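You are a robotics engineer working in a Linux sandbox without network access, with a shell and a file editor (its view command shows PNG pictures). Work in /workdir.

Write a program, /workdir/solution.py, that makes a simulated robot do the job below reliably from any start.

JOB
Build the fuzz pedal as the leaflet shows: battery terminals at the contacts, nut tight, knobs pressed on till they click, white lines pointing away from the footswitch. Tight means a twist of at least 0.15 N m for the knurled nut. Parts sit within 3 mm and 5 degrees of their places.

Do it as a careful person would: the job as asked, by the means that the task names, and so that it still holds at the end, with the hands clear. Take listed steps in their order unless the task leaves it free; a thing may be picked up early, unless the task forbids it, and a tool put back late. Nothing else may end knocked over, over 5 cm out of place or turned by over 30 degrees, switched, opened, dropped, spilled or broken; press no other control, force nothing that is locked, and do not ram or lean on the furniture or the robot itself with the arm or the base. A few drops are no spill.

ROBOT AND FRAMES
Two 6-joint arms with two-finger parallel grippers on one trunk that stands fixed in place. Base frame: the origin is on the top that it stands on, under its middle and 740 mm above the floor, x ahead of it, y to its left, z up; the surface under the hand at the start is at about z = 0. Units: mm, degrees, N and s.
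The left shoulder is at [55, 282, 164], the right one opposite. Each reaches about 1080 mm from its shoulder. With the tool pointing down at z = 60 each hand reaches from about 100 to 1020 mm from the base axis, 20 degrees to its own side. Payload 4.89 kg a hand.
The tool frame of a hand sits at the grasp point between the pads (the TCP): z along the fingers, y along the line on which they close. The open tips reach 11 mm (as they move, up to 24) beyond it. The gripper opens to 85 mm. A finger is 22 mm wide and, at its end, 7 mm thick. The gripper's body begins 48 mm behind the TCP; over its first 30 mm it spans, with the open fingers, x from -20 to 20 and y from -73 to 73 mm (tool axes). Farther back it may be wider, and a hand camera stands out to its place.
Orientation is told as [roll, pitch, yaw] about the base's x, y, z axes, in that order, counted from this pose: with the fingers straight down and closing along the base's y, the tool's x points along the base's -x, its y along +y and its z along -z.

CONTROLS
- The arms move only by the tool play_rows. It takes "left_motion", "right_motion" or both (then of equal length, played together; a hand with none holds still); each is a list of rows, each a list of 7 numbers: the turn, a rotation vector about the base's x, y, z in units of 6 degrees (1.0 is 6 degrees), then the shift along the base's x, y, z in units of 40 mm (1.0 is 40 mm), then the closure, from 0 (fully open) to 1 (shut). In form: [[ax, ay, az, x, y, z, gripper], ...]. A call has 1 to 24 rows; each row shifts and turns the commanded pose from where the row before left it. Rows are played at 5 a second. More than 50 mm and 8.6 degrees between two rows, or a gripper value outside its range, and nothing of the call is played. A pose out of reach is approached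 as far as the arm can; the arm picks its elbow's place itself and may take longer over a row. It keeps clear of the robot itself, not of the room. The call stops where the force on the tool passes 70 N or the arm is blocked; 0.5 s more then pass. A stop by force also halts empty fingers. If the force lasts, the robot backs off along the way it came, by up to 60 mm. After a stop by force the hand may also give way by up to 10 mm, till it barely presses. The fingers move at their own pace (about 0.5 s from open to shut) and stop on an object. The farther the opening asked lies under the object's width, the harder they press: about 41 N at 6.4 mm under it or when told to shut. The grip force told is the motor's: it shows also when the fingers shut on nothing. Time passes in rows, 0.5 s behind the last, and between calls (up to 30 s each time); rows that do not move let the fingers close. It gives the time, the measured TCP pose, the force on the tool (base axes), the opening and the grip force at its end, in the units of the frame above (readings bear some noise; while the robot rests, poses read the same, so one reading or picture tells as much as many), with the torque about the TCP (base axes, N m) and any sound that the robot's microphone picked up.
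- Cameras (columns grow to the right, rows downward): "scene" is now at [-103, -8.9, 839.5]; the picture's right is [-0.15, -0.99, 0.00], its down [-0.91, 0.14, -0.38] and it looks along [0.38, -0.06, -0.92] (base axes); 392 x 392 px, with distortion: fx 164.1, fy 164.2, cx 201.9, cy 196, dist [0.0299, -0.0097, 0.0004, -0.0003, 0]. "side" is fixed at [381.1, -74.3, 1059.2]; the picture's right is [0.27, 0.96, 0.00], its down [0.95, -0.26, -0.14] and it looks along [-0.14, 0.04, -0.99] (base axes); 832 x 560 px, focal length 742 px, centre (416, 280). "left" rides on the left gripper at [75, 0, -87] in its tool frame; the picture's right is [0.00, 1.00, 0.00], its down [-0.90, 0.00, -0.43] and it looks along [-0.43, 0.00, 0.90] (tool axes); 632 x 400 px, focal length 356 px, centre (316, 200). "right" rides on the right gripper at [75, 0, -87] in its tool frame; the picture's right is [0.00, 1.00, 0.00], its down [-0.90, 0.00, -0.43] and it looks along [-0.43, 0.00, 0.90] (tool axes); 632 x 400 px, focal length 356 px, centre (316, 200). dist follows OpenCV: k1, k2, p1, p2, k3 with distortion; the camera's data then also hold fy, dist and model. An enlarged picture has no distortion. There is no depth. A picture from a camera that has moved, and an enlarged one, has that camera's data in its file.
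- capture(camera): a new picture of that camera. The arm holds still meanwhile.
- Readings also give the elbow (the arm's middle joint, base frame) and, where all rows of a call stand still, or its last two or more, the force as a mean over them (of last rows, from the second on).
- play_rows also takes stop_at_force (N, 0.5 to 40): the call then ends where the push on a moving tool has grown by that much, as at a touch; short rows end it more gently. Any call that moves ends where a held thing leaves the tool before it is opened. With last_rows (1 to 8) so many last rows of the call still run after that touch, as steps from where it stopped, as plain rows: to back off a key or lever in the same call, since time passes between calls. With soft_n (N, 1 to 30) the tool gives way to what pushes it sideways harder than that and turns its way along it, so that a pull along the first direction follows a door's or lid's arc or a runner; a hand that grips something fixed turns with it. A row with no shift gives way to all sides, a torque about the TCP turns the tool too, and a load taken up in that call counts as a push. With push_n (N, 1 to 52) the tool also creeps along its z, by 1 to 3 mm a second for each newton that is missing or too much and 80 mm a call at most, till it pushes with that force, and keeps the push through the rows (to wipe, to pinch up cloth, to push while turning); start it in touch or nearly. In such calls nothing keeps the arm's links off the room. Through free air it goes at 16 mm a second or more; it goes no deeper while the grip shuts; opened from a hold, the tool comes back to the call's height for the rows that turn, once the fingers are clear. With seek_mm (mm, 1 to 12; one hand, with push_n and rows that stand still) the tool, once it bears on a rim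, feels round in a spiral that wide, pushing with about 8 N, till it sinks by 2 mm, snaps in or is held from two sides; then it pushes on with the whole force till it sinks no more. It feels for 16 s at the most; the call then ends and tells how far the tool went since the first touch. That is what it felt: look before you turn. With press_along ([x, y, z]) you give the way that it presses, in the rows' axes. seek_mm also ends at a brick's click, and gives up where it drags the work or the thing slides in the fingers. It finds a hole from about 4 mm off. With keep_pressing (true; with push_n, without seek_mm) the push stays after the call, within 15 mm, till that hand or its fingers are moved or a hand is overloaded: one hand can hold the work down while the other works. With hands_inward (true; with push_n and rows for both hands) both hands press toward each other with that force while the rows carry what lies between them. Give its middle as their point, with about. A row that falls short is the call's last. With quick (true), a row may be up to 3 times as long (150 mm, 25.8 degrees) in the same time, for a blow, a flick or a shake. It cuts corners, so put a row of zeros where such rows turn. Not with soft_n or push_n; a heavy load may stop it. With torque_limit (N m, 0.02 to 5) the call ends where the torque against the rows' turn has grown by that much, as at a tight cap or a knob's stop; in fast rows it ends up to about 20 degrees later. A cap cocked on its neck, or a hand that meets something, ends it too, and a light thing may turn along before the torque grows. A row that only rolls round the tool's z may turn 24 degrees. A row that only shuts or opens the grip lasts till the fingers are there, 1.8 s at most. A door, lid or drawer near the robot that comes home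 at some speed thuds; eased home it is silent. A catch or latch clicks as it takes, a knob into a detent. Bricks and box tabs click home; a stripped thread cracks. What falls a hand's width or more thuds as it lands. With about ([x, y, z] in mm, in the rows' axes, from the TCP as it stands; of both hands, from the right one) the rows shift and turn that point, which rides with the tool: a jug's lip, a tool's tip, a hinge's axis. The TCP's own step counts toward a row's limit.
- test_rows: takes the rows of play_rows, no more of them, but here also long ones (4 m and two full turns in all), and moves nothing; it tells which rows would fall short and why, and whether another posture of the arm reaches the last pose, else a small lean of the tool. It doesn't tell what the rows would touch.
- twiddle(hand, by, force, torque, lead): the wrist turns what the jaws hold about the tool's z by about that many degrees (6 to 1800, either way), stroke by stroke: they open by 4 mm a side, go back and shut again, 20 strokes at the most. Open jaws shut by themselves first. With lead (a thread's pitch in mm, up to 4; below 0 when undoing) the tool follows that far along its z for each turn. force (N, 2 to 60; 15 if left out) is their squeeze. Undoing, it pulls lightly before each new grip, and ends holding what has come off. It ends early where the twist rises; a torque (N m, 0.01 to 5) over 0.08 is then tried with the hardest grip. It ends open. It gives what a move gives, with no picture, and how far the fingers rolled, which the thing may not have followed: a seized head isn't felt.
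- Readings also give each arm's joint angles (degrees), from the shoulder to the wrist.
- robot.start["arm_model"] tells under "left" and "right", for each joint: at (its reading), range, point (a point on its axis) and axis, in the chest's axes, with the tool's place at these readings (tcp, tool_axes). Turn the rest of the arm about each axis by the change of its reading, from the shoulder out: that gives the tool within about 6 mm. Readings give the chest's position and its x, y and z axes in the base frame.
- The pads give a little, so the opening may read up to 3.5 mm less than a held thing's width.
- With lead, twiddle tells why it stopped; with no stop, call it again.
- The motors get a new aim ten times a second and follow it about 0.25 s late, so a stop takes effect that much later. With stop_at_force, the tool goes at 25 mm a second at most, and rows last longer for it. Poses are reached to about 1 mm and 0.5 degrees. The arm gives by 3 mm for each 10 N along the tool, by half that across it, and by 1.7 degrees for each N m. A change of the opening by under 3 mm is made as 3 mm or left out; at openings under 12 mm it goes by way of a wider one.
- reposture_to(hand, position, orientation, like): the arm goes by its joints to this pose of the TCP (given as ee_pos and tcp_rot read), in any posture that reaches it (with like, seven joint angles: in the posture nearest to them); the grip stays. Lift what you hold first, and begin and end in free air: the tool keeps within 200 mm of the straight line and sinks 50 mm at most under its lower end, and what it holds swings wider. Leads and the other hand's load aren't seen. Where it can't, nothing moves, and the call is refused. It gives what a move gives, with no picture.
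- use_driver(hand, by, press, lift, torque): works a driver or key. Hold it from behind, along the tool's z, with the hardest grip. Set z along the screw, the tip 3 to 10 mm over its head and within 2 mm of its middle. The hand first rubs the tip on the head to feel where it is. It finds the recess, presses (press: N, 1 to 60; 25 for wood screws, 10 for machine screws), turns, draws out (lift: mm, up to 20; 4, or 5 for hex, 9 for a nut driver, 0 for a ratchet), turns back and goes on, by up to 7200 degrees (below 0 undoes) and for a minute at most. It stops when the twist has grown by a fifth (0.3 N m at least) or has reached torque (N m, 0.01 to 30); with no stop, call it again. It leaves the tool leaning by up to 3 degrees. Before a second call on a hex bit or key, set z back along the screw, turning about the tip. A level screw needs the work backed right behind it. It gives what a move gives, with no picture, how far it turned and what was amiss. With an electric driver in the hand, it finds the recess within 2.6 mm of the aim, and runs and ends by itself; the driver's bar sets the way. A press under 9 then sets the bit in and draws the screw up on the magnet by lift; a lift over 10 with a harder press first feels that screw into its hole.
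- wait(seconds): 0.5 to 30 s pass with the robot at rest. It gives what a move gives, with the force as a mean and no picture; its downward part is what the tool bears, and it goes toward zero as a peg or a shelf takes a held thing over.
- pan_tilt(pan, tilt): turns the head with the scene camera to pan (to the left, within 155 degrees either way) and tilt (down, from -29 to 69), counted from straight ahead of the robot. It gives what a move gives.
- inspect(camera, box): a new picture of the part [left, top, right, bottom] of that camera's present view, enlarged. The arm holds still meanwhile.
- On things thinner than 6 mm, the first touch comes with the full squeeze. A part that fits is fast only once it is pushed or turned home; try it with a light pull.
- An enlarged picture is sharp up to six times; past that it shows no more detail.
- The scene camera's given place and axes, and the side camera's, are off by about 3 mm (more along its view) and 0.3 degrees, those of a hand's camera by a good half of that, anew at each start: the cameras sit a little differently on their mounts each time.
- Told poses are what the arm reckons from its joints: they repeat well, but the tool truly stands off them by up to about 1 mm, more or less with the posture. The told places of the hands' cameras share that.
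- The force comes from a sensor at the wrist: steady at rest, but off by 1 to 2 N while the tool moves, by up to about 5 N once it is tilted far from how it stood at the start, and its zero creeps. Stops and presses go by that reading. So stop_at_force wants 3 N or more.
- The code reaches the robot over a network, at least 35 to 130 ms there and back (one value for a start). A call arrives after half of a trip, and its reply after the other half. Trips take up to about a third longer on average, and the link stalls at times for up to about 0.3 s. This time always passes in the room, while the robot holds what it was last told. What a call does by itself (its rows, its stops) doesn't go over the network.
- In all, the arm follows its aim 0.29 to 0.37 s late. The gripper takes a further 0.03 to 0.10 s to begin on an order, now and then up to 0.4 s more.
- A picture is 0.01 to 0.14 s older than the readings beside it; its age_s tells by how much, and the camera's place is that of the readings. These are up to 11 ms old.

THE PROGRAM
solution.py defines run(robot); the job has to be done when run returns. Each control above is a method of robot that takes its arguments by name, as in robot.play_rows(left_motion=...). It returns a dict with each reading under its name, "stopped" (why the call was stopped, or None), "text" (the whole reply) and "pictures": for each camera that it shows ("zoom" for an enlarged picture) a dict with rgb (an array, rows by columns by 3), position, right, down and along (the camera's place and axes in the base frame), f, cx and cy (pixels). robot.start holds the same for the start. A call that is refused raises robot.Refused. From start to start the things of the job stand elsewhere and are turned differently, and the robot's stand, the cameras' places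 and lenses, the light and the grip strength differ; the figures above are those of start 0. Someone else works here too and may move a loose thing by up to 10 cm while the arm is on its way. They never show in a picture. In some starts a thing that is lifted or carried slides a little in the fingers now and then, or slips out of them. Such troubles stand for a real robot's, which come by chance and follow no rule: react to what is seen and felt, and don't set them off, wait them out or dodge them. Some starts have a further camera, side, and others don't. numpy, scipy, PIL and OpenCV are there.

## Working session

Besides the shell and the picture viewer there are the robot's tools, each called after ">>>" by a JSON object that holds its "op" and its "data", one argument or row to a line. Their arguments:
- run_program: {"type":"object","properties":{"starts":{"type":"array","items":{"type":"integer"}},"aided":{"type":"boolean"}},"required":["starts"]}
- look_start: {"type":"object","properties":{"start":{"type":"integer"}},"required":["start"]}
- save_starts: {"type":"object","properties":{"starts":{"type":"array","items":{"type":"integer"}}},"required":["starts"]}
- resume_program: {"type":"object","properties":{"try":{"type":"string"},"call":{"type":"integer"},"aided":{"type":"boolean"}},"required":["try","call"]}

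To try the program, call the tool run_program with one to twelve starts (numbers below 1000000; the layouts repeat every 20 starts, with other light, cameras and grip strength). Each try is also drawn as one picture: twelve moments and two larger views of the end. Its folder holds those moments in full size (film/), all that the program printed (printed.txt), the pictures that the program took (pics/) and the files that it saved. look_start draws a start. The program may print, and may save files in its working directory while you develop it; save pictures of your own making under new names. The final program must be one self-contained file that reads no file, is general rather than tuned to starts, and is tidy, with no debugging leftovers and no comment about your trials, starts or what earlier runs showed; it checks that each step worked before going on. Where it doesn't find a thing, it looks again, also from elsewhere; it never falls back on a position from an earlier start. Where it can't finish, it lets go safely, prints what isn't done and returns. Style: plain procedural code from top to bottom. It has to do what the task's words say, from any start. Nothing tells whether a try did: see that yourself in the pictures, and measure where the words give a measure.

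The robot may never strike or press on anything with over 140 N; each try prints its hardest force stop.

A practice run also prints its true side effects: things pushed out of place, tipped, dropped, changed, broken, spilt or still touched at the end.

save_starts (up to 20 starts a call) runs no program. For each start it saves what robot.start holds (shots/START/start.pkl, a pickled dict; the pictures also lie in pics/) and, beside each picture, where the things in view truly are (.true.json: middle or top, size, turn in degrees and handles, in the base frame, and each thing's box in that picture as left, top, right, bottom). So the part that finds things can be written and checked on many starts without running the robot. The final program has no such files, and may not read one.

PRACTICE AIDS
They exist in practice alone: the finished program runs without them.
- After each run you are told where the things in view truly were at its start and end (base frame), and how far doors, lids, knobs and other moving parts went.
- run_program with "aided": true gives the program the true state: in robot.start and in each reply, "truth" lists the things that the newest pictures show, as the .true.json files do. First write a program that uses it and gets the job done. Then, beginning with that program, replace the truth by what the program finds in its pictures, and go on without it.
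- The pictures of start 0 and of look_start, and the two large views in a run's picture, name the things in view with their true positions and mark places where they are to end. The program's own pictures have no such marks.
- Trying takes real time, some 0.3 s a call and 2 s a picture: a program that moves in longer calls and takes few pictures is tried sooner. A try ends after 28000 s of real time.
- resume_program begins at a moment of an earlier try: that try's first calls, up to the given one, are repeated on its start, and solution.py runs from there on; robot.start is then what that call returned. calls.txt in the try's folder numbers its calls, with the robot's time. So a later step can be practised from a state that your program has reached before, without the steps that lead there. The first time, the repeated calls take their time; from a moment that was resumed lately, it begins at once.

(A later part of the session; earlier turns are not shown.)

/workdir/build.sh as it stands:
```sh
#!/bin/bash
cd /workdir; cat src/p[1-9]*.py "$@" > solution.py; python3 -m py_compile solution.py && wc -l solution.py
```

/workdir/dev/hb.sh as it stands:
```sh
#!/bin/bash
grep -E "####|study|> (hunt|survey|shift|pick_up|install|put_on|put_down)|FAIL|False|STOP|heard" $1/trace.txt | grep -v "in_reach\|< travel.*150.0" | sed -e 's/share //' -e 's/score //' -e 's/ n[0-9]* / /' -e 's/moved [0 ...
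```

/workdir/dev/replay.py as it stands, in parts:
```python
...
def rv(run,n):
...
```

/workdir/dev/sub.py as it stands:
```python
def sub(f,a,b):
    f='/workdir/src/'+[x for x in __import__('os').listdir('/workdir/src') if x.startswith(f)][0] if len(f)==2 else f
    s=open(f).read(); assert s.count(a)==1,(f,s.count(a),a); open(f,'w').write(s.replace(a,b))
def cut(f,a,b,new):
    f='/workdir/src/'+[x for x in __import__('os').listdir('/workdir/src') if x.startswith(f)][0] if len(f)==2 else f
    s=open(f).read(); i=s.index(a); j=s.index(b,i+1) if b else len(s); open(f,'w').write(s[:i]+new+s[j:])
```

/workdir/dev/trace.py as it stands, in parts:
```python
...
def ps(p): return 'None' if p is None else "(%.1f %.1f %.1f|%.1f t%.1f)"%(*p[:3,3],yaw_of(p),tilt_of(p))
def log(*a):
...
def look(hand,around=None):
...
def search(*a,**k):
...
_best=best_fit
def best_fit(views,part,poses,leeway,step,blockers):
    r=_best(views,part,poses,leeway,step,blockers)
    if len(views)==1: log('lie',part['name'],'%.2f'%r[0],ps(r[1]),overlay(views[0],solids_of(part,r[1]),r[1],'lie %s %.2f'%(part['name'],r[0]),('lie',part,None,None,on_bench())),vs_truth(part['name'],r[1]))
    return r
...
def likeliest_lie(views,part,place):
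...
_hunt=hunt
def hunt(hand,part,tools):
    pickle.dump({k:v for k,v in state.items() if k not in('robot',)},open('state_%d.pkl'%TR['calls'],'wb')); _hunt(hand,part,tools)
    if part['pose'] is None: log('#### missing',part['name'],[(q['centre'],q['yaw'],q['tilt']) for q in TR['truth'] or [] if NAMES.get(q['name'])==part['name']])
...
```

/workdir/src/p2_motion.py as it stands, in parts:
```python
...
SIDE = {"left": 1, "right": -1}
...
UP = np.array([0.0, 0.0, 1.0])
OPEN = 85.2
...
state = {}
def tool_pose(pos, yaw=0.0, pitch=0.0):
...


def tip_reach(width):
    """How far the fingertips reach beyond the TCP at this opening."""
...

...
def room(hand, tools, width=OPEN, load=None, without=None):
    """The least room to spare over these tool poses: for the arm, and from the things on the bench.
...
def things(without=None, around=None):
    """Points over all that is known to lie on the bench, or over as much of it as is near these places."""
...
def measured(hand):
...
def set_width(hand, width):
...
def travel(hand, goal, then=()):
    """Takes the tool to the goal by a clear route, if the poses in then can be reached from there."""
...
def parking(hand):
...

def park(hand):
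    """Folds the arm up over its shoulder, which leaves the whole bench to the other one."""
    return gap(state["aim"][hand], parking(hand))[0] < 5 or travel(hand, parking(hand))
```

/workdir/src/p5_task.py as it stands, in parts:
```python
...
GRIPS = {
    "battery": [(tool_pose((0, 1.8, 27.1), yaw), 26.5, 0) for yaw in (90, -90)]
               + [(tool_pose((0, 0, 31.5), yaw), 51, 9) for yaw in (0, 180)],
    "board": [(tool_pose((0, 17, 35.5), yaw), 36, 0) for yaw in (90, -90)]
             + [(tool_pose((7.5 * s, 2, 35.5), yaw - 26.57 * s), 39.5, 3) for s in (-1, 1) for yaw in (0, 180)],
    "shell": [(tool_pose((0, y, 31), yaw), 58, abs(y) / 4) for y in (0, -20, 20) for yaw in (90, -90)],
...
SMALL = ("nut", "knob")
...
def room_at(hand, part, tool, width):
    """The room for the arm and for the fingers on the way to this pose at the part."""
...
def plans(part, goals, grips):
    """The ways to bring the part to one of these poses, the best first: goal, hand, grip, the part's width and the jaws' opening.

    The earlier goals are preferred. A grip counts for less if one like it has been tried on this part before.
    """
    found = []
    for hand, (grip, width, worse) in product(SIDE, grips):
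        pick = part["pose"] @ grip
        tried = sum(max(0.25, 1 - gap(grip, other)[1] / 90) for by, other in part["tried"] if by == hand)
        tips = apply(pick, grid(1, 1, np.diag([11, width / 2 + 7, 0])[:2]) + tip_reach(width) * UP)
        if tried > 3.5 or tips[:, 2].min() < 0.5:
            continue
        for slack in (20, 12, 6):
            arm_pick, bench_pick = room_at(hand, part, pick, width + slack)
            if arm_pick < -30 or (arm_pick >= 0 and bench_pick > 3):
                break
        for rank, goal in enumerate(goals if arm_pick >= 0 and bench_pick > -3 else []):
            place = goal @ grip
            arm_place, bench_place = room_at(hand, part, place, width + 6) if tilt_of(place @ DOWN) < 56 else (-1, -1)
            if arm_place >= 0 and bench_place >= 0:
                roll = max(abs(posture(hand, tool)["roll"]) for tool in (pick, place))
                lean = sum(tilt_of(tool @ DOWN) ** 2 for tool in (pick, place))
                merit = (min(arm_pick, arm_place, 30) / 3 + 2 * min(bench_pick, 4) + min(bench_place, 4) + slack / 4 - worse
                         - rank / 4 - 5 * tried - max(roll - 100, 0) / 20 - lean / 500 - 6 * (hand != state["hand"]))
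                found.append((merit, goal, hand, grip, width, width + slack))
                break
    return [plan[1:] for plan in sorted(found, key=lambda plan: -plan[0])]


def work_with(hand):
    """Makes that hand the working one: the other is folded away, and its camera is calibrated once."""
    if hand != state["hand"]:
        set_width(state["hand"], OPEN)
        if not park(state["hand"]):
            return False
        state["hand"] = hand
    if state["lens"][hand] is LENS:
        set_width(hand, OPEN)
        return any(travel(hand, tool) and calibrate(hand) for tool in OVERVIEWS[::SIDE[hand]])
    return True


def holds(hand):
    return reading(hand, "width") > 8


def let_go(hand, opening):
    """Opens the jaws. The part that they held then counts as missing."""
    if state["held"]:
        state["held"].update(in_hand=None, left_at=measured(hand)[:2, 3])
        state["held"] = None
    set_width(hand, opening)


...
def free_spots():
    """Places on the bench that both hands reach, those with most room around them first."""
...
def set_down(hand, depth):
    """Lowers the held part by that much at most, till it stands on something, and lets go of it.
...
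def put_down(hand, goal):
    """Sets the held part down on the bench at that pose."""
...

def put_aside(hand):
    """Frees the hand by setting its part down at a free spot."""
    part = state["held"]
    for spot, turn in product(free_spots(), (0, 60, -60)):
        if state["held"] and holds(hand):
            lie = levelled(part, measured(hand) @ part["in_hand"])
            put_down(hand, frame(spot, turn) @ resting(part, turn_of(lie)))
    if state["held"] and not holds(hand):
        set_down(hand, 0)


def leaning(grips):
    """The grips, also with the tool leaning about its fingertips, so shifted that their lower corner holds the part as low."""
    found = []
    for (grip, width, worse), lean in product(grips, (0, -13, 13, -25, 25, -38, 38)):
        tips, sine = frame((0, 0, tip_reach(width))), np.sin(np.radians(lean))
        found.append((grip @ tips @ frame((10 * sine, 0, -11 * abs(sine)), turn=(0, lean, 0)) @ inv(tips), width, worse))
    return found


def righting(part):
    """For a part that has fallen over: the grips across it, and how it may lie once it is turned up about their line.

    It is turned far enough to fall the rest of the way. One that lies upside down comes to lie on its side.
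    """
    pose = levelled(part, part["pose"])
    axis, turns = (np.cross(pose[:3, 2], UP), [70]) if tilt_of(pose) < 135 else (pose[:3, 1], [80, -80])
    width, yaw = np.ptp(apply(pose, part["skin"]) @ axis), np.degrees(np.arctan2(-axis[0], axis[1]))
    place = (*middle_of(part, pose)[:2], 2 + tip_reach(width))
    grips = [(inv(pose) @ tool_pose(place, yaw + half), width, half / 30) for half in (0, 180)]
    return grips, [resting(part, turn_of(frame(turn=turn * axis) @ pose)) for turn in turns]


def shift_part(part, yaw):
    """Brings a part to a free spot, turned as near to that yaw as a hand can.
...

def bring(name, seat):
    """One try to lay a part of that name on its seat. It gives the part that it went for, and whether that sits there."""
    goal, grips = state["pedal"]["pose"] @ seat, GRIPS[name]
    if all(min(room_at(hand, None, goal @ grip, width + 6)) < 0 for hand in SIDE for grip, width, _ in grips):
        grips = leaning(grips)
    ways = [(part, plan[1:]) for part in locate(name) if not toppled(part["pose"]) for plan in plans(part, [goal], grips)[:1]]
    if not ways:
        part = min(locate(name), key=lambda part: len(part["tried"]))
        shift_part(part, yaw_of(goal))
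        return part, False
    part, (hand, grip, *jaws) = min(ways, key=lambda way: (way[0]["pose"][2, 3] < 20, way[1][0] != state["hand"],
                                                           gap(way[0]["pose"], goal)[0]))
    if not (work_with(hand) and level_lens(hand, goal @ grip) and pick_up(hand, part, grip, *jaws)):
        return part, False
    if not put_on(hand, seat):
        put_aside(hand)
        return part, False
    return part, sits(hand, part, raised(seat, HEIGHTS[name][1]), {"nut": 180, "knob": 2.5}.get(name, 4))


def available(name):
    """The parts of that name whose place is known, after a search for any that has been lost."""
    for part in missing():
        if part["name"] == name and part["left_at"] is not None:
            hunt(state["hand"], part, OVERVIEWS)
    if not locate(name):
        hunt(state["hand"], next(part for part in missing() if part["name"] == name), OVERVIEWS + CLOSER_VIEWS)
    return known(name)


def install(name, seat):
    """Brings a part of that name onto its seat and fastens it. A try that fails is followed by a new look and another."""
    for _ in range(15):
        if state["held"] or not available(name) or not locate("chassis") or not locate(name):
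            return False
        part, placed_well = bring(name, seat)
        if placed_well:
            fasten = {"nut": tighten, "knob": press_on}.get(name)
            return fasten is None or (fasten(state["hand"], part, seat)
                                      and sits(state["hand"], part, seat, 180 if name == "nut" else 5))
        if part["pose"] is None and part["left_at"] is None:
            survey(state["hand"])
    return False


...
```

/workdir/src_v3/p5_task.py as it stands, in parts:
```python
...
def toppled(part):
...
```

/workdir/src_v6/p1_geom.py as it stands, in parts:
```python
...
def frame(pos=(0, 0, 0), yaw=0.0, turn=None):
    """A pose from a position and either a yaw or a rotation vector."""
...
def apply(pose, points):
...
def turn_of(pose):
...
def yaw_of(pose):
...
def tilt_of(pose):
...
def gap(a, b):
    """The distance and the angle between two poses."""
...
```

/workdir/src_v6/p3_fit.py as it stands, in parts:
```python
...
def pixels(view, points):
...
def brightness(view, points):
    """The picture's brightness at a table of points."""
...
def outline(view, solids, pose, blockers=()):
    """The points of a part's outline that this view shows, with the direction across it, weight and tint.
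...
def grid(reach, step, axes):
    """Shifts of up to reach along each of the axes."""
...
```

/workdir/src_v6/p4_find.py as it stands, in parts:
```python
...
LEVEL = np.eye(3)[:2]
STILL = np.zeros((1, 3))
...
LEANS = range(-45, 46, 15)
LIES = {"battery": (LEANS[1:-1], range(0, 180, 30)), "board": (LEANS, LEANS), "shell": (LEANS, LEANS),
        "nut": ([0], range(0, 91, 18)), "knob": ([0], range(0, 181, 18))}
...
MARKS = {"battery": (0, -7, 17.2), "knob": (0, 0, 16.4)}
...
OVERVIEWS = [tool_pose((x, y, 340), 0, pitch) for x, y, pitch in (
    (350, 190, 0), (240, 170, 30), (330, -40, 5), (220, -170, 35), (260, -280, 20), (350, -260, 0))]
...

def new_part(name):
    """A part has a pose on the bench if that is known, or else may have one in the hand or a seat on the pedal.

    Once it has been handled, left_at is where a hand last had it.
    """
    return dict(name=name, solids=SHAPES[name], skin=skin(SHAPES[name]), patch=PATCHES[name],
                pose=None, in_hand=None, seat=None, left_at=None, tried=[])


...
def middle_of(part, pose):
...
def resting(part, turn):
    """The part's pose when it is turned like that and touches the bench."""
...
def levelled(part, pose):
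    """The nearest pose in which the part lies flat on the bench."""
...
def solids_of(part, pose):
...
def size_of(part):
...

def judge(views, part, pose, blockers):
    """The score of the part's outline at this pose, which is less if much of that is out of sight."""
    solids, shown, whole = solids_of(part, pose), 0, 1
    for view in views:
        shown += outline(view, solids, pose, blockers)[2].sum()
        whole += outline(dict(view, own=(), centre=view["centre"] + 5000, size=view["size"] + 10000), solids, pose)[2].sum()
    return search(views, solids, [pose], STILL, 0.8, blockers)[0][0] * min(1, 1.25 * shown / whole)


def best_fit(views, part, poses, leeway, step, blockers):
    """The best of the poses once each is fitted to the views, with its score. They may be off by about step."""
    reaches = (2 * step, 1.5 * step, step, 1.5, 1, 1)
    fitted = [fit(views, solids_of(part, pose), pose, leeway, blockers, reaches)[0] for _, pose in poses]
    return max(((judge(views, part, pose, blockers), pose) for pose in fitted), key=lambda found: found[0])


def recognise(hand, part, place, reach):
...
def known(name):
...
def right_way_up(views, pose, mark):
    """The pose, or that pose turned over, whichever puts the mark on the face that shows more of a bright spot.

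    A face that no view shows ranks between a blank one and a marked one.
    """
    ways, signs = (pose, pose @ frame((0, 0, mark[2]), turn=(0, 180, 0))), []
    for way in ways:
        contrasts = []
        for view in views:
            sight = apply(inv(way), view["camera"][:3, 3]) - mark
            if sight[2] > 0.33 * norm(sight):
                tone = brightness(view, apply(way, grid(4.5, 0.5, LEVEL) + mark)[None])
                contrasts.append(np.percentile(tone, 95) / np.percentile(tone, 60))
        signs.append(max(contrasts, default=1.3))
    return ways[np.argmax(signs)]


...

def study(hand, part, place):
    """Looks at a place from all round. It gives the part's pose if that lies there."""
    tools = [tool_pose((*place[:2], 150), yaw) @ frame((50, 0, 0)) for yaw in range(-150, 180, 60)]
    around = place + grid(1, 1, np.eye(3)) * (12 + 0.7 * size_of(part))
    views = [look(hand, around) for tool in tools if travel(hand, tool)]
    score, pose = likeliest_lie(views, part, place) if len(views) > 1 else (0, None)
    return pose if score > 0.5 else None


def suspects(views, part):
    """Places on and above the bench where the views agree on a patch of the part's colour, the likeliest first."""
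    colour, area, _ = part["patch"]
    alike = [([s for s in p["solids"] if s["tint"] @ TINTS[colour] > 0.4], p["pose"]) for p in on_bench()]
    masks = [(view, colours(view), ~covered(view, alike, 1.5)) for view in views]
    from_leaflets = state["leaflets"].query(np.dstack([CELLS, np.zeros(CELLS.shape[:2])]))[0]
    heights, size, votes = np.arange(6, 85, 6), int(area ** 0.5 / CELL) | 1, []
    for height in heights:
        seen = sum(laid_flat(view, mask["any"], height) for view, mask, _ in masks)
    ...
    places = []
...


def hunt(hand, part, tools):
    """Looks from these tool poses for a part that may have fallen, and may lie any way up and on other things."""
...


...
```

View /tmp/m.png

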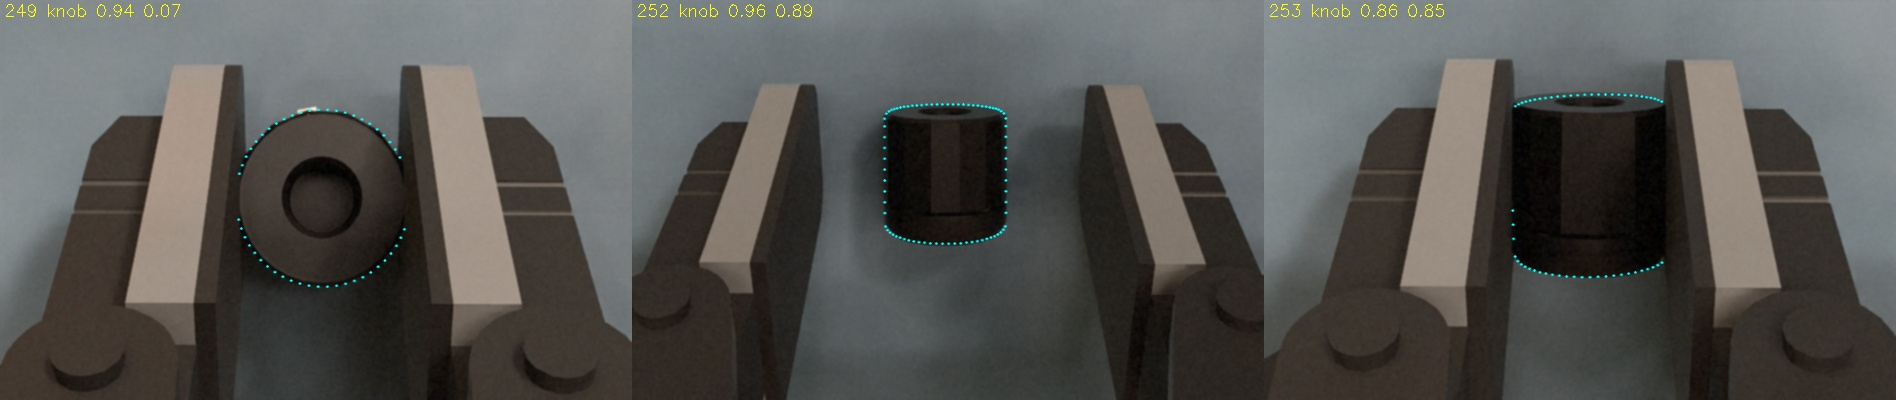

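```bash
cd /workdir && cat > /tmp/e4.py <<'E'
exec(open('dev/sub.py').read())
cut('p2','def park(hand):',None,'''def park(hand):
    """Folds the arm up over its shoulder, which leaves the whole bench to the other one."""
    if gap(state["aim"][hand], parking(hand))[0] > 8:
        travel(hand, parking(hand))
    return gap(state["aim"][hand], parking(hand))[0] <= 8
''')
s=open('src/p5_task.py').read(); i=s.index('def work_with(hand):'); j=s.index('def holds(hand):'); ww=s[i:j]; open('src/p5_task.py','w').write(s[:i]+s[j:])
sub('p4','def new_part(name):',ww+'def new_part(name):')
sub('p4','''"board": (LEANS, LEANS), "shell": (LEANS, LEANS),''','''"board": (LEANS, [*LEANS, 180]), "shell": (LEANS, [*LEANS, 180]),''')
cut('p4','def judge(views, part, pose, blockers):','def best_fit(','''def judge(views, part, pose, blockers):
    """The score of the part's outline at this pose, which is less if much of that is out of sight.

    Views from different sides may disagree a little on where it is.
    """
    solids, score, shown, whole = solids_of(part, pose), 0, 1e-6, 1
    for view in views:
        weight = outline(view, solids, pose, blockers)[2].sum()
        shifts = grid(1.6, 0.8, view["camera"][:3, :2].T) if len(views) > 1 else STILL
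        score += weight * search([view], solids, [pose], shifts, 0.8, blockers)[0][0]
        shown += weight
        whole += outline(dict(view, own=(), centre=view["centre"] + 5000, size=view["size"] + 10000), solids, pose)[2].sum()
    return score / shown * min(1, 1.25 * shown / whole)


''')
cut('p4','def study(hand, part, place):','def suspects(','''def study(part, place):
    """Looks at a place from all round, with the hand that can do that best. It gives the part's pose if that lies there."""
    tools = [tool_pose((*place[:2], 150), yaw) @ frame((50, 0, 0)) for yaw in range(-150, 180, 60)]
    hand = max(SIDE, key=lambda hand: sum(room(hand, [tool])[0] > 0 for tool in tools) + 2.5 * (hand == state["hand"]))
    around = place + grid(1, 1, np.eye(3)) * (12 + 0.7 * size_of(part))
    views = [look(hand, around) for tool in tools if travel(hand, tool)] if work_with(hand) else []
    score, pose = likeliest_lie(views, part, place) if len(views) > 1 else (0, None)
    return pose if score > 0.5 else None


''')
sub('p4','''def hunt(hand, part, tools):''','''def hunt(part, tools):''')
sub('p4','''    set_width(hand, OPEN)
    views = [look(hand) for tool in tools if travel(hand, tool)]
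    places,''','''    set_width(state["hand"], OPEN)
    views = [look(state["hand"]) for tool in tools if travel(state["hand"], tool)]
    places,''')
sub('p4','study(hand, part, place)','study(part, place)')
sub('p5','''hunt(state["hand"], part, OVERVIEWS)''','''hunt(part, OVERVIEWS)''')
sub('p5','''hunt(state["hand"], next(''','''hunt(next(''')
sub('/workdir/dev/trace.py','def hunt(hand,part,tools):','def hunt(part,tools):')
sub('/workdir/dev/trace.py','_hunt(hand,part,tools)','_hunt(part,tools)')
cut('p5','def put_aside(hand):','def leaning(','''def put_aside(hand):
    """Frees the hand by setting its part down: at a free spot and level if that can be done, and else where it is."""
    part = state["held"]
    for level, spot, turn in product((True, False), free_spots(), (0, 60, -60)):
        if state["held"] and holds(hand):
            pose = measured(hand) @ part["in_hand"]
            put_down(hand, frame(spot, turn) @ resting(part, turn_of(levelled(part, pose) if level else pose)))
    if state["held"]:
        set_down(hand, state["aim"][hand][2, 3] - 20)


''')
sub('p5','''    if state["held"]:
        put_aside(hand)
    if state["held"]:
        set_down(hand, state["aim"][hand][2, 3] - 20)
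    if not travel''','''    put_aside(hand)
    if not travel''')
sub('p5','''        if state["held"] or not available(name)''','''        if not available(name)''')
sub('p5','''    axis, turns = (np.cross(pose[:3, 2], UP), [70]) if tilt_of(pose) < 135 else (pose[:3, 1], [80, -80])
    width, yaw = np.ptp(apply(pose, part["skin"]) @ axis), np.degrees(np.arctan2(-axis[0], axis[1]))
    place = (*middle_of(part, pose)[:2], 2 + tip_reach(width))
''','''    axis, turns = (np.cross(pose[:3, 2], UP), [70]) if tilt_of(pose) < 135 else (pose[:3, int(size_of(part) < 60)], [80, -80])
    points = apply(pose, part["skin"])
    width, yaw = np.ptp(points @ axis), np.degrees(np.arctan2(-axis[0], axis[1]))
    place = (*middle_of(part, pose)[:2], max(2, points[:, 2].max() - 35) + tip_reach(width))
''')
sub('p5','''        if tried > 3.5 or tips[:, 2].min() < 0.5:''','''        if tried > 3.5 or tips[:, 2].min() < 0.5 or width > OPEN - 6:''')
cut('p5','def bring(name, seat):','    part, (hand, grip, *jaws)','''def bring(name, seat):
    """One try to lay a part of that name on its seat. It gives the part that it went for, and whether that sits there.

    A part that has fallen over is seen to first, and so is one that no hand can bring there straight.
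    """
    goal, grips = state["pedal"]["pose"] @ seat, GRIPS[name]
    if all(min(room_at(hand, None, goal @ grip, width + 6)) < 0 for hand in SIDE for grip, width, _ in grips):
        grips = leaning(grips)
    fallen = [part for part in known(name) if toppled(part["pose"])]
    ways = [] if fallen else [(part, plan[1:]) for part in known(name) for plan in plans(part, [goal], grips)[:1]]
    if not ways:
        part = min(fallen or known(name), key=lambda part: len(part["tried"]))
        shift_part(part, yaw_of(goal))
        return part, False
''')
E
python3 /tmp/e4.py; cat > dev/restudy.py <<'E'
exec(open('dev/replay.py').read())
# re-judges the studies of runs
for run in sys.argv[2:]:
  for l in open('runs/%s/trace.txt'%run):
    m=re.search(r'study (\w+) \[.*?\] (\S+) \((\S+) (\S+) (\S+)\|(\S+) t(\S+)\) v(\d+) v(\d+) cpu \d+ err \[(.*)\] (\S+) tt(\S+)',l)
    if m and eval(sys.argv[1],dict(name=m[1],s=float(m[2]),err=norm(np.array(m[10].split(),float)))):
        V=[rv(run,i) for i in range(int(m[8]),int(m[9])+1)]; _,part,place,T,bench=V[0][1]; state['parts']=bench
        s,p=likeliest_lie([v for v,_ in V],part,place); q=min(T,key=lambda q:norm(q['centre']-middle_of(part,p)))
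        print(run[-7:],'v'+m[8],m[1],'was',m[2],'now %.2f'%s,'tilt %.0f tt%s'%(tilt_of(p),q['tilt']),'err',(middle_of(part,p)-q['centre']).round(),flush=True)
E
python3 dev/restudy.py "0.2<s<0.66" 042_start{44,59,58} > /tmp/a.txt & python3 dev/restudy.py "0.14<s<0.66" 042_start{41,45,50,53,54} > /tmp/b.txt; wait; cat /tmp/a.txt /tmp/b.txt
```

```text
start44 v028 battery was 0.49 now 0.70 tilt 4 tt0 err [-0. -0.  3.]
start44 v099 battery was 0.31 now 0.64 tilt 0 tt0 err [-0. -1. -0.]
start59 v064 battery was 0.38 now 0.44 tilt 45 tt155 err [-123.  -63.   89.]
start59 v165 shell was 0.48 now 0.88 tilt 180 tt180 err [-0.  0.  1.]
start59 v211 shell was 0.51 now 0.88 tilt 180 tt180 err [-0.  0.  1.]
start59 v270 shell was 0.55 now 0.88 tilt 180 tt180 err [ 1. -0.  1.]
start59 v344 shell was 0.42 now 0.89 tilt 180 tt180 err [-0. -0.  1.]
start59 v381 shell was 0.56 now 0.89 tilt 180 tt180 err [-1. -0.  1.]
start58 v028 battery was 0.64 now 0.71 tilt 0 tt0 err [-0.  0. -0.]
start58 v072 battery was 0.27 now 0.24 tilt 107 tt0 err [-201.  136.   60.]
start58 v139 battery was 0.29 now 0.30 tilt 63 tt0 err [318.  13.  18.]
start41 v214 knob was 0.20 now 0.31 tilt 116 tt0 err [-162.   99.    4.]
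start41 v220 knob was 0.20 now 0.22 tilt 62 tt0 err [ 48. 189.   6.]
start41 v231 knob was 0.43 now 0.46 tilt 105 tt0 err [-88. 268.   7.]
start41 v257 knob was 0.24 now 0.29 tilt 117 tt0 err [50. 80.  5.]
start41 v263 knob was 0.21 now 0.21 tilt 144 tt0 err [35. 77.  7.]
start41 v275 knob was 0.42 now 0.46 tilt 107 tt0 err [122. 249.   7.]
start41 v301 knob was 0.31 now 0.39 tilt 36 tt180 err [ 8. -2.  3.]
start41 v307 knob was 0.20 now 0.29 tilt 117 tt180 err [49. 15.  3.]
start41 v325 knob was 0.26 now 0.31 tilt 90 tt180 err [58. 25.  0.]
start41 v331 knob was 0.23 now 0.24 tilt 104 tt180 err [18.  3.  5.]
start41 v343 knob was 0.44 now 0.42 tilt 108 tt180 err [116. 182.  10.]
start41 v355 knob was 0.22 now 0.25 tilt 90 tt180 err [58. 25.  0.]
start41 v383 knob was 0.28 now 0.31 tilt 90 tt179 err [57. 25.  0.]
start41 v389 knob was 0.18 now 0.30 tilt 126 tt179 err [19.  3. 10.]
start45 v032 battery was 0.65 now 0.73 tilt 0 tt0 err [-0.  1. -0.]
start45 v077 board was 0.64 now 0.62 tilt 7 tt7 err [-1.  0.  2.]
start45 v150 nut was 0.17 now 0.22 tilt 76 tt180 err [ 2.  7. 91.]
start45 v156 nut was 0.25 now 0.26 tilt 29 tt180 err [-155.    5.   65.]
start50 v069 board was 0.65 now 0.64 tilt 0 tt0 err [0. 1. 0.]
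```

```bash
cd /workdir && sed -i 's/return pose if score > 0.5 else None/return pose if score > 0.54 else None/' src/p4_find.py; dev/hb.sh runs/042_start41 | cut -c1-130 | grep -v "study.*\] 0\.[01234]\|< travel\|see_pedal" | awk '$1>=770' | head -40
```

```text
853 #### missing knob [([196.0, -315.0, 8.0], -154.0, 0), ([417.0, -223.0, 8.0], 58.0, 0), ([-48.0, -283.0, -731.0], -133.0, 90)]
853 > pick_up left knob (0.0 0.0 30.2|0.0 t0.0) 17 37 t=1118
865 > put_on left (0.0 8.0 41.3|0.0 t0.0) t=1146
867 #### dropped knob row 5 of 9
868 < put_on = False
870 > hunt left knob [6] t=1152
908 study knob [ 207. -204. 6.] 0.95 (207.1 -203.4 0.0|-152.1 t0.0) v245 v250 cpu 7 err [ 0.1 -0.4 0.3] -0.1 tt0
908 > hunt left knob [6] t=1190
1000 #### missing knob [([207.0, -203.0, 8.0], -152.0, 0), ([417.0, -223.0, 8.0], 58.0, 0), ([-48.0, -283.0, -731.0], -133.0, 90)]
1000 > pick_up left knob (0.0 0.0 30.2|120.0 t0.0) 17 37 t=1326
1011 > put_on left (0.0 8.0 41.3|0.0 t0.0) t=1352
1013 #### dropped knob row 3 of 6
1014 < put_on = False
1016 > hunt left knob [6] t=1357
1054 study knob [ 213. -135. 12.] 0.91 (213.0 -135.8 0.3|-90.0 t0.0) v289 v294 cpu 8 err [0. 0.2 0.6] 155.0 tt180
1054 > hunt left knob [6] t=1394
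1129 #### missing knob [([213.0, -136.0, 8.0], 115.0, 180), ([417.0, -223.0, 8.0], 58.0, 0), ([-48.0, -283.0, -731.0], -133.0, 90)
1129 > pick_up left knob (0.0 0.0 30.2|-15.0 t0.0) 17 37 t=1498
1134 < pick_up = False
1134 > hunt left knob [6] t=1521
1225 #### missing knob [([213.0, -136.0, 8.0], 115.0, 180), ([417.0, -223.0, 8.0], 58.0, 0), ([-48.0, -283.0, -731.0], -133.0, 90)
1225 > pick_up left knob (0.0 0.0 30.2|90.0 t0.0) 17 37 t=1642
1229 < pick_up = False
1229 > hunt left knob [6] t=1656
1285 study knob [ 210. -135. 18.] 0.90 (213.1 -135.8 0.3|29.9 t0.0) v361 v365 cpu 9 err [0.1 0.2 0.6] -85.1 tt180
1285 > pick_up left knob (0.0 0.0 30.2|165.0 t0.0) 17 23 t=1724
1289 < pick_up = False
1289 > pick_up left knob (0.0 0.0 30.2|60.0 t0.0) 17 23 t=1737
1294 < pick_up = False
1294 > pick_up left knob (0.0 0.0 30.2|-135.0 t0.0) 17 23 t=1747
1298 < pick_up = False
1298 > pick_up left knob (0.0 0.0 30.2|-60.0 t0.0) 17 37 t=1754
1305 . l 11 stop=6 (213.7 -136.4 61.5|-82.3 t0.2) F [-1.8, 0.5, 2.2] Tz 0.03 w 37.2 0.0 STOP row 3 (left hand): the force on the t
1307 < pick_up = False
1307 > pick_up left knob (0.0 0.0 30.2|75.0 t0.0) 17 23 t=1764
1311 < pick_up = False
1311 > pick_up left knob (0.0 0.0 30.2|-165.0 t0.0) 17 23 t=1771
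1322 exam knob 0.00 0.47 (212.7 -136.8 0.3|13.5 t0.0) FAIL v373 err [-0.3 -0.8 0.6] -101.5 tt179
1324 < pick_up = False
1324 > pick_up left knob (0.0 0.0 30.2|0.0 t0.0) 17 23 t=1790
```

```bash
cd /workdir && cat > dev/marks.py <<'E'
exec(open('dev/replay.py').read())
ims=[]
for run in sys.argv[1:]:
  for l in open('runs/%s/trace.txt'%run):
    m=re.search(r'study (knob|battery) \[.*?\] (\S+) \((\S+) (\S+) (\S+)\|(\S+) t(\S+)\) v(\d+) v(\d+) cpu \d+ err \[(.*)\] (\S+) tt(\S+)',l)
    if m and float(m[2])>.6 and (float(m[7])<6 or float(m[7])>174):
        V=[rv(run,i)[0] for i in range(int(m[8]),int(m[9])+1)]; mark=MARKS[m[1]]; t=float(m[7])>90
        if t and m[1]=='battery': continue
        pose=frame((float(m[3]),float(m[4]),float(m[5])-t*mark[2]),float(m[6])); c=[]
        for v in V:
            tone = brightness(v, apply(pose, grid(4.5, 0.5, LEVEL) + mark)[None]); c.append(np.percentile(tone, 95) / np.percentile(tone, 60))
        print(run,m[8],m[1],'said',m[7],'true',m[12],np.round(c,2))
        if run=='042_start41' and m[8]=='289':
            for v in V:
                u=pixels(v,apply(pose,mark)).astype(int); ims.append(np.clip((v['rgb'][u[1]-60:u[1]+60,u[0]-60:u[0]+60]/255)**.5*255,0,255).astype(np.uint8))
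cv2.imwrite('/tmp/m.png',cv2.resize(np.hstack(ims),None,fx=2,fy=2)[:,:,::-1])
E
python3 dev/marks.py 042_start{41,44,45,50,53,54,58,59} 041_start88 $(cd runs; ls -d 038_*) 2>&1 | grep -v "battery said [0-9.]* true 0 \[[12]\.[5-9]"
```

```text
042_start41 077 battery said 0.0 true 0 [1.45 1.71 1.75 1.7  1.76 1.39]
042_start41 245 knob said 0.0 true 0 [3.03 3.77 3.85 3.63 2.74 2.21]
042_start41 289 knob said 0.0 true 180 [1.86 2.18 1.07 1.08 1.13 1.05]
042_start41 361 knob said 0.0 true 180 [1.88 2.25 1.07 1.09 1.13]
042_start41 401 knob said 0.0 true 179 [1.95 2.27 1.08 1.09 1.13 1.07]
042_start45 232 knob said 180.0 true 180 [1.05 1.04 1.04 1.08 1.04]
042_start45 248 knob said 0.0 true 0 [2.8  3.45 3.19 3.26 2.87 2.2 ]
042_start45 263 knob said 0.0 true 0 [2.99 3.55 3.3  3.28 3.1  2.34]
042_start45 315 knob said 0.0 true 0 [2.78 3.23 3.38 3.25 3.23]
042_start50 046 battery said 0.0 true 0 [1.48 1.36 1.54 1.44 1.29]
042_start50 180 knob said 0.0 true 0 [3.09 3.52 3.67 3.52 2.87 2.33]
042_start50 195 knob said 0.0 true 0 [3.39 3.74 3.33 3.37 2.93 2.25]
042_start50 210 knob said 178.7 true 180 [1.07 1.04 1.07 1.05 1.07 1.05]
042_start53 187 knob said 180.0 true 180 [1.08 1.08 1.08 1.06 1.11 1.07]
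042_start53 202 knob said 1.3 true 0 [3.01 3.45 3.49 3.36 3.14 2.63]
042_start53 218 knob said 2.4 true 0 [3.   3.52 3.54 3.24 3.14 2.71]
042_start54 048 battery said 0.0 true 0 [1.4  1.52 1.36 1.31 1.37 1.29]
042_start54 063 battery said 0.0 true 0 [1.46 1.53 1.43 1.35 1.38 1.26]
042_start54 209 knob said 178.7 true 180 [1.07 1.08 1.1  1.07 1.08 1.11]
042_start54 224 knob said 0.7 true 0 [3.11 3.56 3.64 3.51 3.22]
042_start54 238 knob said 0.6 true 0 [3.07 3.59 3.64 3.5  3.26]
042_start54 278 knob said 0.0 true 0 [3.08 3.64 3.63 3.57 2.85 2.18]
042_start58 028 battery said 0.0 true 0 [1.35 1.68 1.42 1.43 1.46 1.32]
041_start88 087 knob said 180.0 true 180 [1.06 1.05 1.07 1.05 1.07 1.07]
041_start88 128 knob said 0.0 true 0 [3.75 3.72 3.61 2.87 2.16]
038_start41 032 battery said 0.0 true 0 [1.43 1.68 1.71 1.64 1.57 1.34]
038_start47 048 battery said 0.0 true 0 [1.49 1.42 1.32 1.47 1.56]
038_start47 192 knob said 0.8 true 0 [3.74 3.57 3.21 2.64 1.96]
038_start47 216 knob said 0.7 true 0 [3.82 3.5  3.33 2.59 1.98]
038_start47 230 knob said 0.8 true 0 [3.87 3.52 3.24 2.63 1.96]
038_start51 308 knob said 0.4 true 0 [2.68 3.43 3.65 3.16 2.78 2.13]
038_start51 323 knob said 0.2 true 0 [2.86 3.72 3.25 3.03 2.94 2.13]
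038_start51 338 knob said 0.1 true 0 [2.85 3.62 3.33 3.14 2.91]
```

View /tmp/m.png

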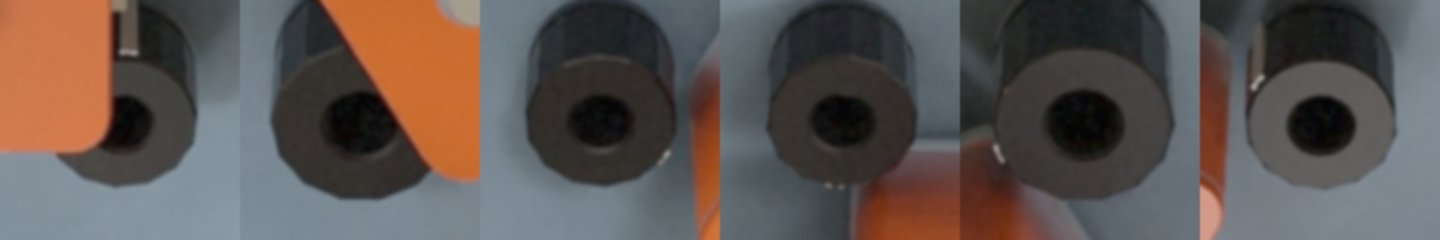

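```bash
cd /workdir && cat > /tmp/e5.py <<'E'
exec(open('dev/sub.py').read())
sub('p4','signs.append(max(contrasts, default=1.3))','signs.append(np.median(contrasts or 1.2))')
sub('p5','''    It is turned far enough to fall the rest of the way. One that lies upside down comes to lie on its side.
    """
''','''    It is turned far enough to fall the rest of the way. One that lies upside down comes to lie on its side,
    and if it is round, the line is taken that leaves the fingers most room.
    """
    if part["name"] in SMALL and tilt_of(part["pose"]) > 135:
        part["pose"] = max((part["pose"] @ frame(yaw=yaw) for yaw in range(0, 180, 15)),
                           key=lambda pose: cdist(apply(pose, [(0, -22, 0), (0, 22, 0)]), things(part)).min())
''')
E
python3 /tmp/e5.py; cat > dev/fake.py <<'E'


# ---- dev: pretends that the pedal has been moved, by shifting the belief
FAKE=dict(rng=None,done=set())
def jolt(tag):
    if FAKE['rng'] is None: FAKE['rng']=np.random.default_rng(int(np.asarray(state['robot'].start['pictures']['left']['rgb']).sum()))
    r=FAKE['rng']
    if tag in FAKE['done'] or state['pedal']['pose'] is None: return
    FAKE['done'].add(tag)
    if r.random()<0.4:
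        p=state['pedal']['pose']; way=np.array([300,0,0])-p[:3,3]; way=frame(yaw=r.uniform(-60,60))[:3,:3]@way/norm(way)
        state['pedal']['pose']=frame(way*r.uniform(30,100))@p@frame(yaw=r.uniform(-8,8)); log('#### jolt',tag,ps(p),ps(state['pedal']['pose']))
def hook(name,which):
    f=globals()[name]
    def g(*a):
        jolt((name,sum(p['seat'] is not None for p in state['parts']))); return f(*a)
    globals()[name]=g
for n in ('put_on','sits','tighten','install'): hook(n,0)
E
./build.sh dev/trace.py dev/fake.py
```

```text
1710 solution.py
```

>>> {"op": "run_program", "data": {
  "starts": [77,80,81,82,83,86],
  "aided": true
}}

```text
start 77: the program ran to its end; ended at 938 s after 792 calls; force stops 0; side effects: none; picture: runs/043_start77/film.png
truly, at the start (base frame, mm): pedal chassis middle [142.0, -110.0, 29.0], turned -4.0 degrees; block battery middle [105.0, 94.0, 9.0], turned -39.0 degrees; circuit board middle [428.0, 136.0, 15.0], turned -165.0 degrees; pedal shell middle [224.0, -363.0, 16.0], turned 12.0 degrees; knurled nut middle [425.0, 214.0, 5.0], turned 95.0 degrees; pointer knob middle [276.0, -18.0, 8.0], turned 51.0 degrees; pointer knob middle [312.0, -144.0, 8.0], turned -55.0 degrees; pointer knob middle [420.0, -113.0, 8.0], turned -75.0 degrees; pedal leaflet middle [586.0, -94.0, 133.0], turned -88.0 degrees; board rest middle [303.0, 45.0, 8.0], turned -90.0 degrees; pickup cover middle [378.0, 370.0, 10.0], turned -87.0 degrees; steel pole middle [293.0, 310.0, 17.0], turned -90.0 degrees; steel pole middle [293.0, 340.0, 17.0], turned -90.0 degrees; steel pole middle [253.0, 310.0, 17.0], turned -90.0 degrees; steel pole middle [293.0, 370.0, 17.0], turned -90.0 degrees; steel pole middle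 [253.0, 340.0, 17.0], turned -90.0 degrees
truly, at the end (base frame, mm): pedal chassis middle [142.0, -110.0, 29.0], turned -4.0 degrees; block battery middle [144.0, -90.0, 15.0], turned -4.0 degrees; circuit board middle [143.0, -89.0, 40.0], turned -4.0 degrees; pedal shell middle [206.0, 5.0, 60.0], turned -69.0 degrees; knurled nut middle [425.0, 214.0, 5.0], turned 95.0 degrees; pointer knob middle [276.0, -18.0, 8.0], turned 51.0 degrees; pointer knob middle [313.0, -145.0, 8.0], turned -55.0 degrees; pointer knob middle [420.0, -113.0, 8.0], turned -75.0 degrees; board rest middle [303.0, 45.0, 8.0], turned -90.0 degrees; pedal leaflet middle [586.0, -94.0, 133.0], turned -88.0 degrees
Not done: shell, nut, knob, knob, knob.
None
calls 792 clock 938 cpu 202 real 848

start 80: the program ran to its end; ended at 817 s after 811 calls; force stops 0; side effects: none; picture: runs/043_start80/film.png
truly, at the start (base frame, mm): pedal chassis middle [277.0, -37.0, 29.0], turned -11.0 degrees; block battery middle [227.0, 186.0, 9.0], turned 108.0 degrees; circuit board middle [384.0, 74.0, 15.0], turned -56.0 degrees; pedal shell middle [137.0, 34.0, 16.0], turned -29.0 degrees; knurled nut middle [404.0, 171.0, 5.0], turned 60.0 degrees; pointer knob middle [108.0, -238.0, 8.0], turned 43.0 degrees; pointer knob middle [210.0, -210.0, 8.0], turned 67.0 degrees; pointer knob middle [317.0, -127.0, 8.0], turned -83.0 degrees; pedal leaflet middle [564.0, -7.0, 133.0], turned -89.0 degrees; board rest middle [253.0, 95.0, 8.0], turned -90.0 degrees
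truly, at the end (base frame, mm): pedal chassis middle [280.0, -39.0, 29.0], turned -11.0 degrees; block battery middle [284.0, -19.0, 15.0], turned -11.0 degrees; circuit board middle [284.0, -19.0, 40.0], turned -11.0 degrees; pedal shell middle [281.0, -39.0, 22.0], turned -11.0 degrees; knurled nut middle [273.0, -76.0, 43.0], turned 29.0 degrees; pointer knob middle [302.0, -5.0, 50.0], turned -10.0 degrees; pointer knob middle [273.0, 1.0, 50.0], turned -11.0 degrees; pointer knob middle [282.0, -31.0, 50.0], turned -11.0 degrees; pedal leaflet middle [564.0, -7.0, 133.0], turned -89.0 degrees; board rest middle [253.0, 95.0, 8.0], turned -90.0 degrees
The pedal is built.
nut past placed 20
calls 811 clock 816 cpu 94 real 865

start 81: the program ran to its end; ended at 719 s after 658 calls; force stops 0; side effects: none; picture: runs/043_start81/film.png
truly, at the start (base frame, mm): pedal chassis middle [217.0, -62.0, 29.0], turned -146.0 degrees; block battery middle [161.0, 146.0, 9.0], turned -68.0 degrees; circuit board middle [327.0, 163.0, 15.0], turned -133.0 degrees; pedal shell middle [415.0, -75.0, 16.0], turned -29.0 degrees; knurled nut middle [417.0, 37.0, 5.0], turned -118.0 degrees; pointer knob middle [196.0, -315.0, 8.0], turned -154.0 degrees; pointer knob middle [417.0, -223.0, 8.0], turned 58.0 degrees; pointer knob middle [234.0, -170.0, 8.0], turned 164.0 degrees; pedal leaflet middle [624.0, -132.0, 133.0], turned -89.0 degrees; board rest middle [303.0, 45.0, 8.0], turned -90.0 degrees; pickup cover middle [378.0, 370.0, 10.0], turned -87.0 degrees; steel pole middle [293.0, 310.0, 17.0], turned -90.0 degrees; steel pole middle [293.0, 340.0, 17.0], turned -90.0 degrees; steel pole middle [253.0, 310.0, 17.0], turned -90.0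 degrees; steel pole middle [293.0, 370.0, 17.0], turned -90.0 degrees; steel pole middle [253.0, 340.0, 17.0], turned -90.0 degrees
truly, at the end (base frame, mm): pedal chassis middle [219.0, -64.0, 29.0], turned -148.0 degrees; block battery middle [230.0, -80.0, 15.0], turned -148.0 degrees; circuit board middle [231.0, -82.0, 40.0], turned -148.0 degrees; pedal shell middle [219.0, -64.0, 22.0], turned -148.0 degrees; knurled nut middle [199.0, -31.0, 43.0], turned 73.0 degrees; pointer knob middle [227.0, -104.0, 50.0], turned -149.0 degrees; pointer knob middle [252.0, -88.0, 50.0], turned -148.0 degrees; pointer knob middle [224.0, -70.0, 50.0], turned -148.0 degrees; board rest middle [303.0, 45.0, 8.0], turned -90.0 degrees; pedal leaflet middle [624.0, -132.0, 133.0], turned -89.0 degrees
The pedal is built.
nut past placed 20
calls 658 clock 719 cpu 66 real 758

start 82: the program ran to its end; ended at 636 s after 541 calls; force stops 0; side effects: none; picture: runs/043_start82/film.png
truly, at the start (base frame, mm): pedal chassis middle [449.0, 113.0, 29.0], turned -160.0 degrees; block battery middle [333.0, 178.0, 9.0], turned -79.0 degrees; circuit board middle [220.0, -89.0, 22.0], turned 131.0 degrees; pedal shell middle [362.0, -332.0, 16.0], turned -169.0 degrees; knurled nut middle [357.0, 55.0, 5.0], turned 7.0 degrees; pointer knob middle [223.0, -352.0, 8.0], turned -62.0 degrees; pointer knob middle [248.0, -223.0, 8.0], turned 22.0 degrees; pointer knob middle [301.0, -185.0, 8.0], turned -15.0 degrees; pedal leaflet middle [631.0, -75.0, 133.0], turned -89.0 degrees; pickup cover middle [378.0, 370.0, 10.0], turned -87.0 degrees; steel pole middle [293.0, 310.0, 17.0], turned -90.0 degrees; steel pole middle [293.0, 340.0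, 17.0], turned -90.0 degrees; steel pole middle [293.0, 370.0, 17.0], turned -90.0 degrees; steel pole middle [253.0, 310.0, 17.0], turned -90.0 degrees; steel pole middle [253.0, 340.0, 17.0], turned -90.0 degrees; steel pole middle [293.0, 400.0, 17.0], turned -90.0 degrees
truly, at the end (base frame, mm): pedal chassis middle [448.0, 114.0, 29.0], turned -161.0 degrees; block battery middle [454.0, 95.0, 15.0], turned -161.0 degrees; circuit board middle [455.0, 94.0, 40.0], turned -161.0 degrees; pedal shell middle [448.0, 114.0, 22.0], turned -161.0 degrees; knurled nut middle [436.0, 150.0, 43.0], turned -174.0 degrees; pointer knob middle [446.0, 73.0, 50.0], turned -161.0 degrees; pointer knob middle [474.0, 83.0, 50.0], turned -160.0 degrees; pointer knob middle [450.0, 107.0, 50.0], turned -161.0 degrees; board rest middle [262.0, -29.0, 8.0], turned -54.0 degrees; pedal leaflet middle [631.0, -75.0, 133.0], turned -89.0 degrees
The pedal is built.
nut past placed 21
calls 541 clock 636 cpu 51 real 625

start 83: the program ran to its end; ended at 758 s after 690 calls; force stops 0; side effects: none; picture: runs/043_start83/film.png
truly, at the start (base frame, mm): pedal chassis middle [415.0, -68.0, 29.0], turned -79.0 degrees; block battery middle [159.0, 101.0, 9.0], turned -52.0 degrees; circuit board middle [411.0, 224.0, 15.0], turned -88.0 degrees; pedal shell middle [178.0, -135.0, 16.0], turned -95.0 degrees; knurled nut middle [220.0, 300.0, 5.0], turned 92.0 degrees; pointer knob middle [267.0, -121.0, 8.0], turned -106.0 degrees; pointer knob middle [300.0, -77.0, 8.0], turned -11.0 degrees; pointer knob middle [519.0, -224.0, 8.0], turned 143.0 degrees; pedal leaflet middle [627.0, 20.0, 133.0], turned -90.0 degrees; pickup cover middle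 [378.0, 470.0, 10.0], turned -87.0 degrees; steel pole middle [293.0, 410.0, 17.0], turned -90.0 degrees; steel pole middle [293.0, 440.0, 17.0], turned -90.0 degrees; steel pole middle [293.0, 470.0, 17.0], turned -90.0 degrees; steel pole middle [253.0, 410.0, 17.0], turned -90.0 degrees; steel pole middle [293.0, 500.0, 17.0], turned -90.0 degrees; steel pole middle [253.0, 440.0, 17.0], turned -90.0 degrees
truly, at the end (base frame, mm): pedal chassis middle [417.0, -68.0, 29.0], turned -80.0 degrees; block battery middle [437.0, -64.0, 15.0], turned -80.0 degrees; circuit board middle [438.0, -64.0, 40.0], turned -80.0 degrees; pedal shell middle [417.0, -68.0, 22.0], turned -80.0 degrees; knurled nut middle [380.0, -74.0, 43.0], turned -9.0 degrees; pointer knob middle [458.0, -75.0, 50.0], turned -81.0 degrees; pointer knob middle [425.0, -66.0, 50.0], turned -80.0 degrees; pointer knob middle [452.0, -46.0, 50.0], turned -80.0 degrees; board rest middle [303.0, 145.0, 8.0], turned -90.0 degrees; pedal leaflet middle [627.0, 20.0, 133.0], turned -90.0 degrees
The pedal is built.
nut past placed 21
calls 690 clock 758 cpu 66 real 779

start 86: the program ran to its end; ended at 563 s after 538 calls; force stops 0; side effects: none; picture: runs/043_start86/film.png
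truly, at the start (base frame, mm): pedal chassis middle [362.0, -55.0, 29.0], turned -116.0 degrees; block battery middle [167.0, 99.0, 9.0], turned -157.0 degrees; circuit board middle [358.0, 91.0, 26.0], turned 157.0 degrees; pedal shell middle [168.0, -145.0, 16.0], turned -53.0 degrees; knurled nut middle [381.0, 182.0, 5.0], turned 10.0 degrees; pointer knob middle [363.0, -313.0, 8.0], turned 92.0 degrees; pointer knob middle [360.0, -186.0, 8.0], turned 75.0 degrees; pointer knob middle [441.0, -209.0, 8.0], turned -166.0 degrees; pedal leaflet middle [554.0, 64.0, 133.0], turned -88.0 degrees; board rest middle [373.0, 56.0, 8.0], turned -114.0 degrees; pickup cover middle [378.0, 420.0, 10.0], turned -87.0 degrees; steel pole middle [293.0, 360.0, 17.0], turned -90.0 degrees; steel pole middle [293.0, 390.0, 17.0], turned -90.0 degrees; steel pole middle [253.0, 360.0, 17.0], turned -90.0 degrees; steel pole middle [293.0, 420.0, 17.0], turned -90.0 degrees; steel pole middle [253.0, 390.0, 17.0], turned -90.0 degrees
truly, at the end (base frame, mm): pedal chassis middle [364.0, -56.0, 29.0], turned -116.0 degrees; block battery middle [382.0, -65.0, 15.0], turned -116.0 degrees; circuit board middle [383.0, -66.0, 40.0], turned -116.0 degrees; pedal shell middle [364.0, -56.0, 22.0], turned -116.0 degrees; knurled nut middle [330.0, -40.0, 43.0], turned -126.0 degrees; pointer knob middle [392.0, -87.0, 50.0], turned -117.0 degrees; pointer knob middle [371.0, -60.0, 50.0], turned -117.0 degrees; pointer knob middle [405.0, -60.0, 50.0], turned -116.0 degrees; board rest middle [373.0, 56.0, 8.0], turned -114.0 degrees; pedal leaflet middle [554.0, 64.0, 133.0], turned -88.0 degrees
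The pedal is built.
nut past placed 21
calls 538 clock 563 cpu 49 real 605
```

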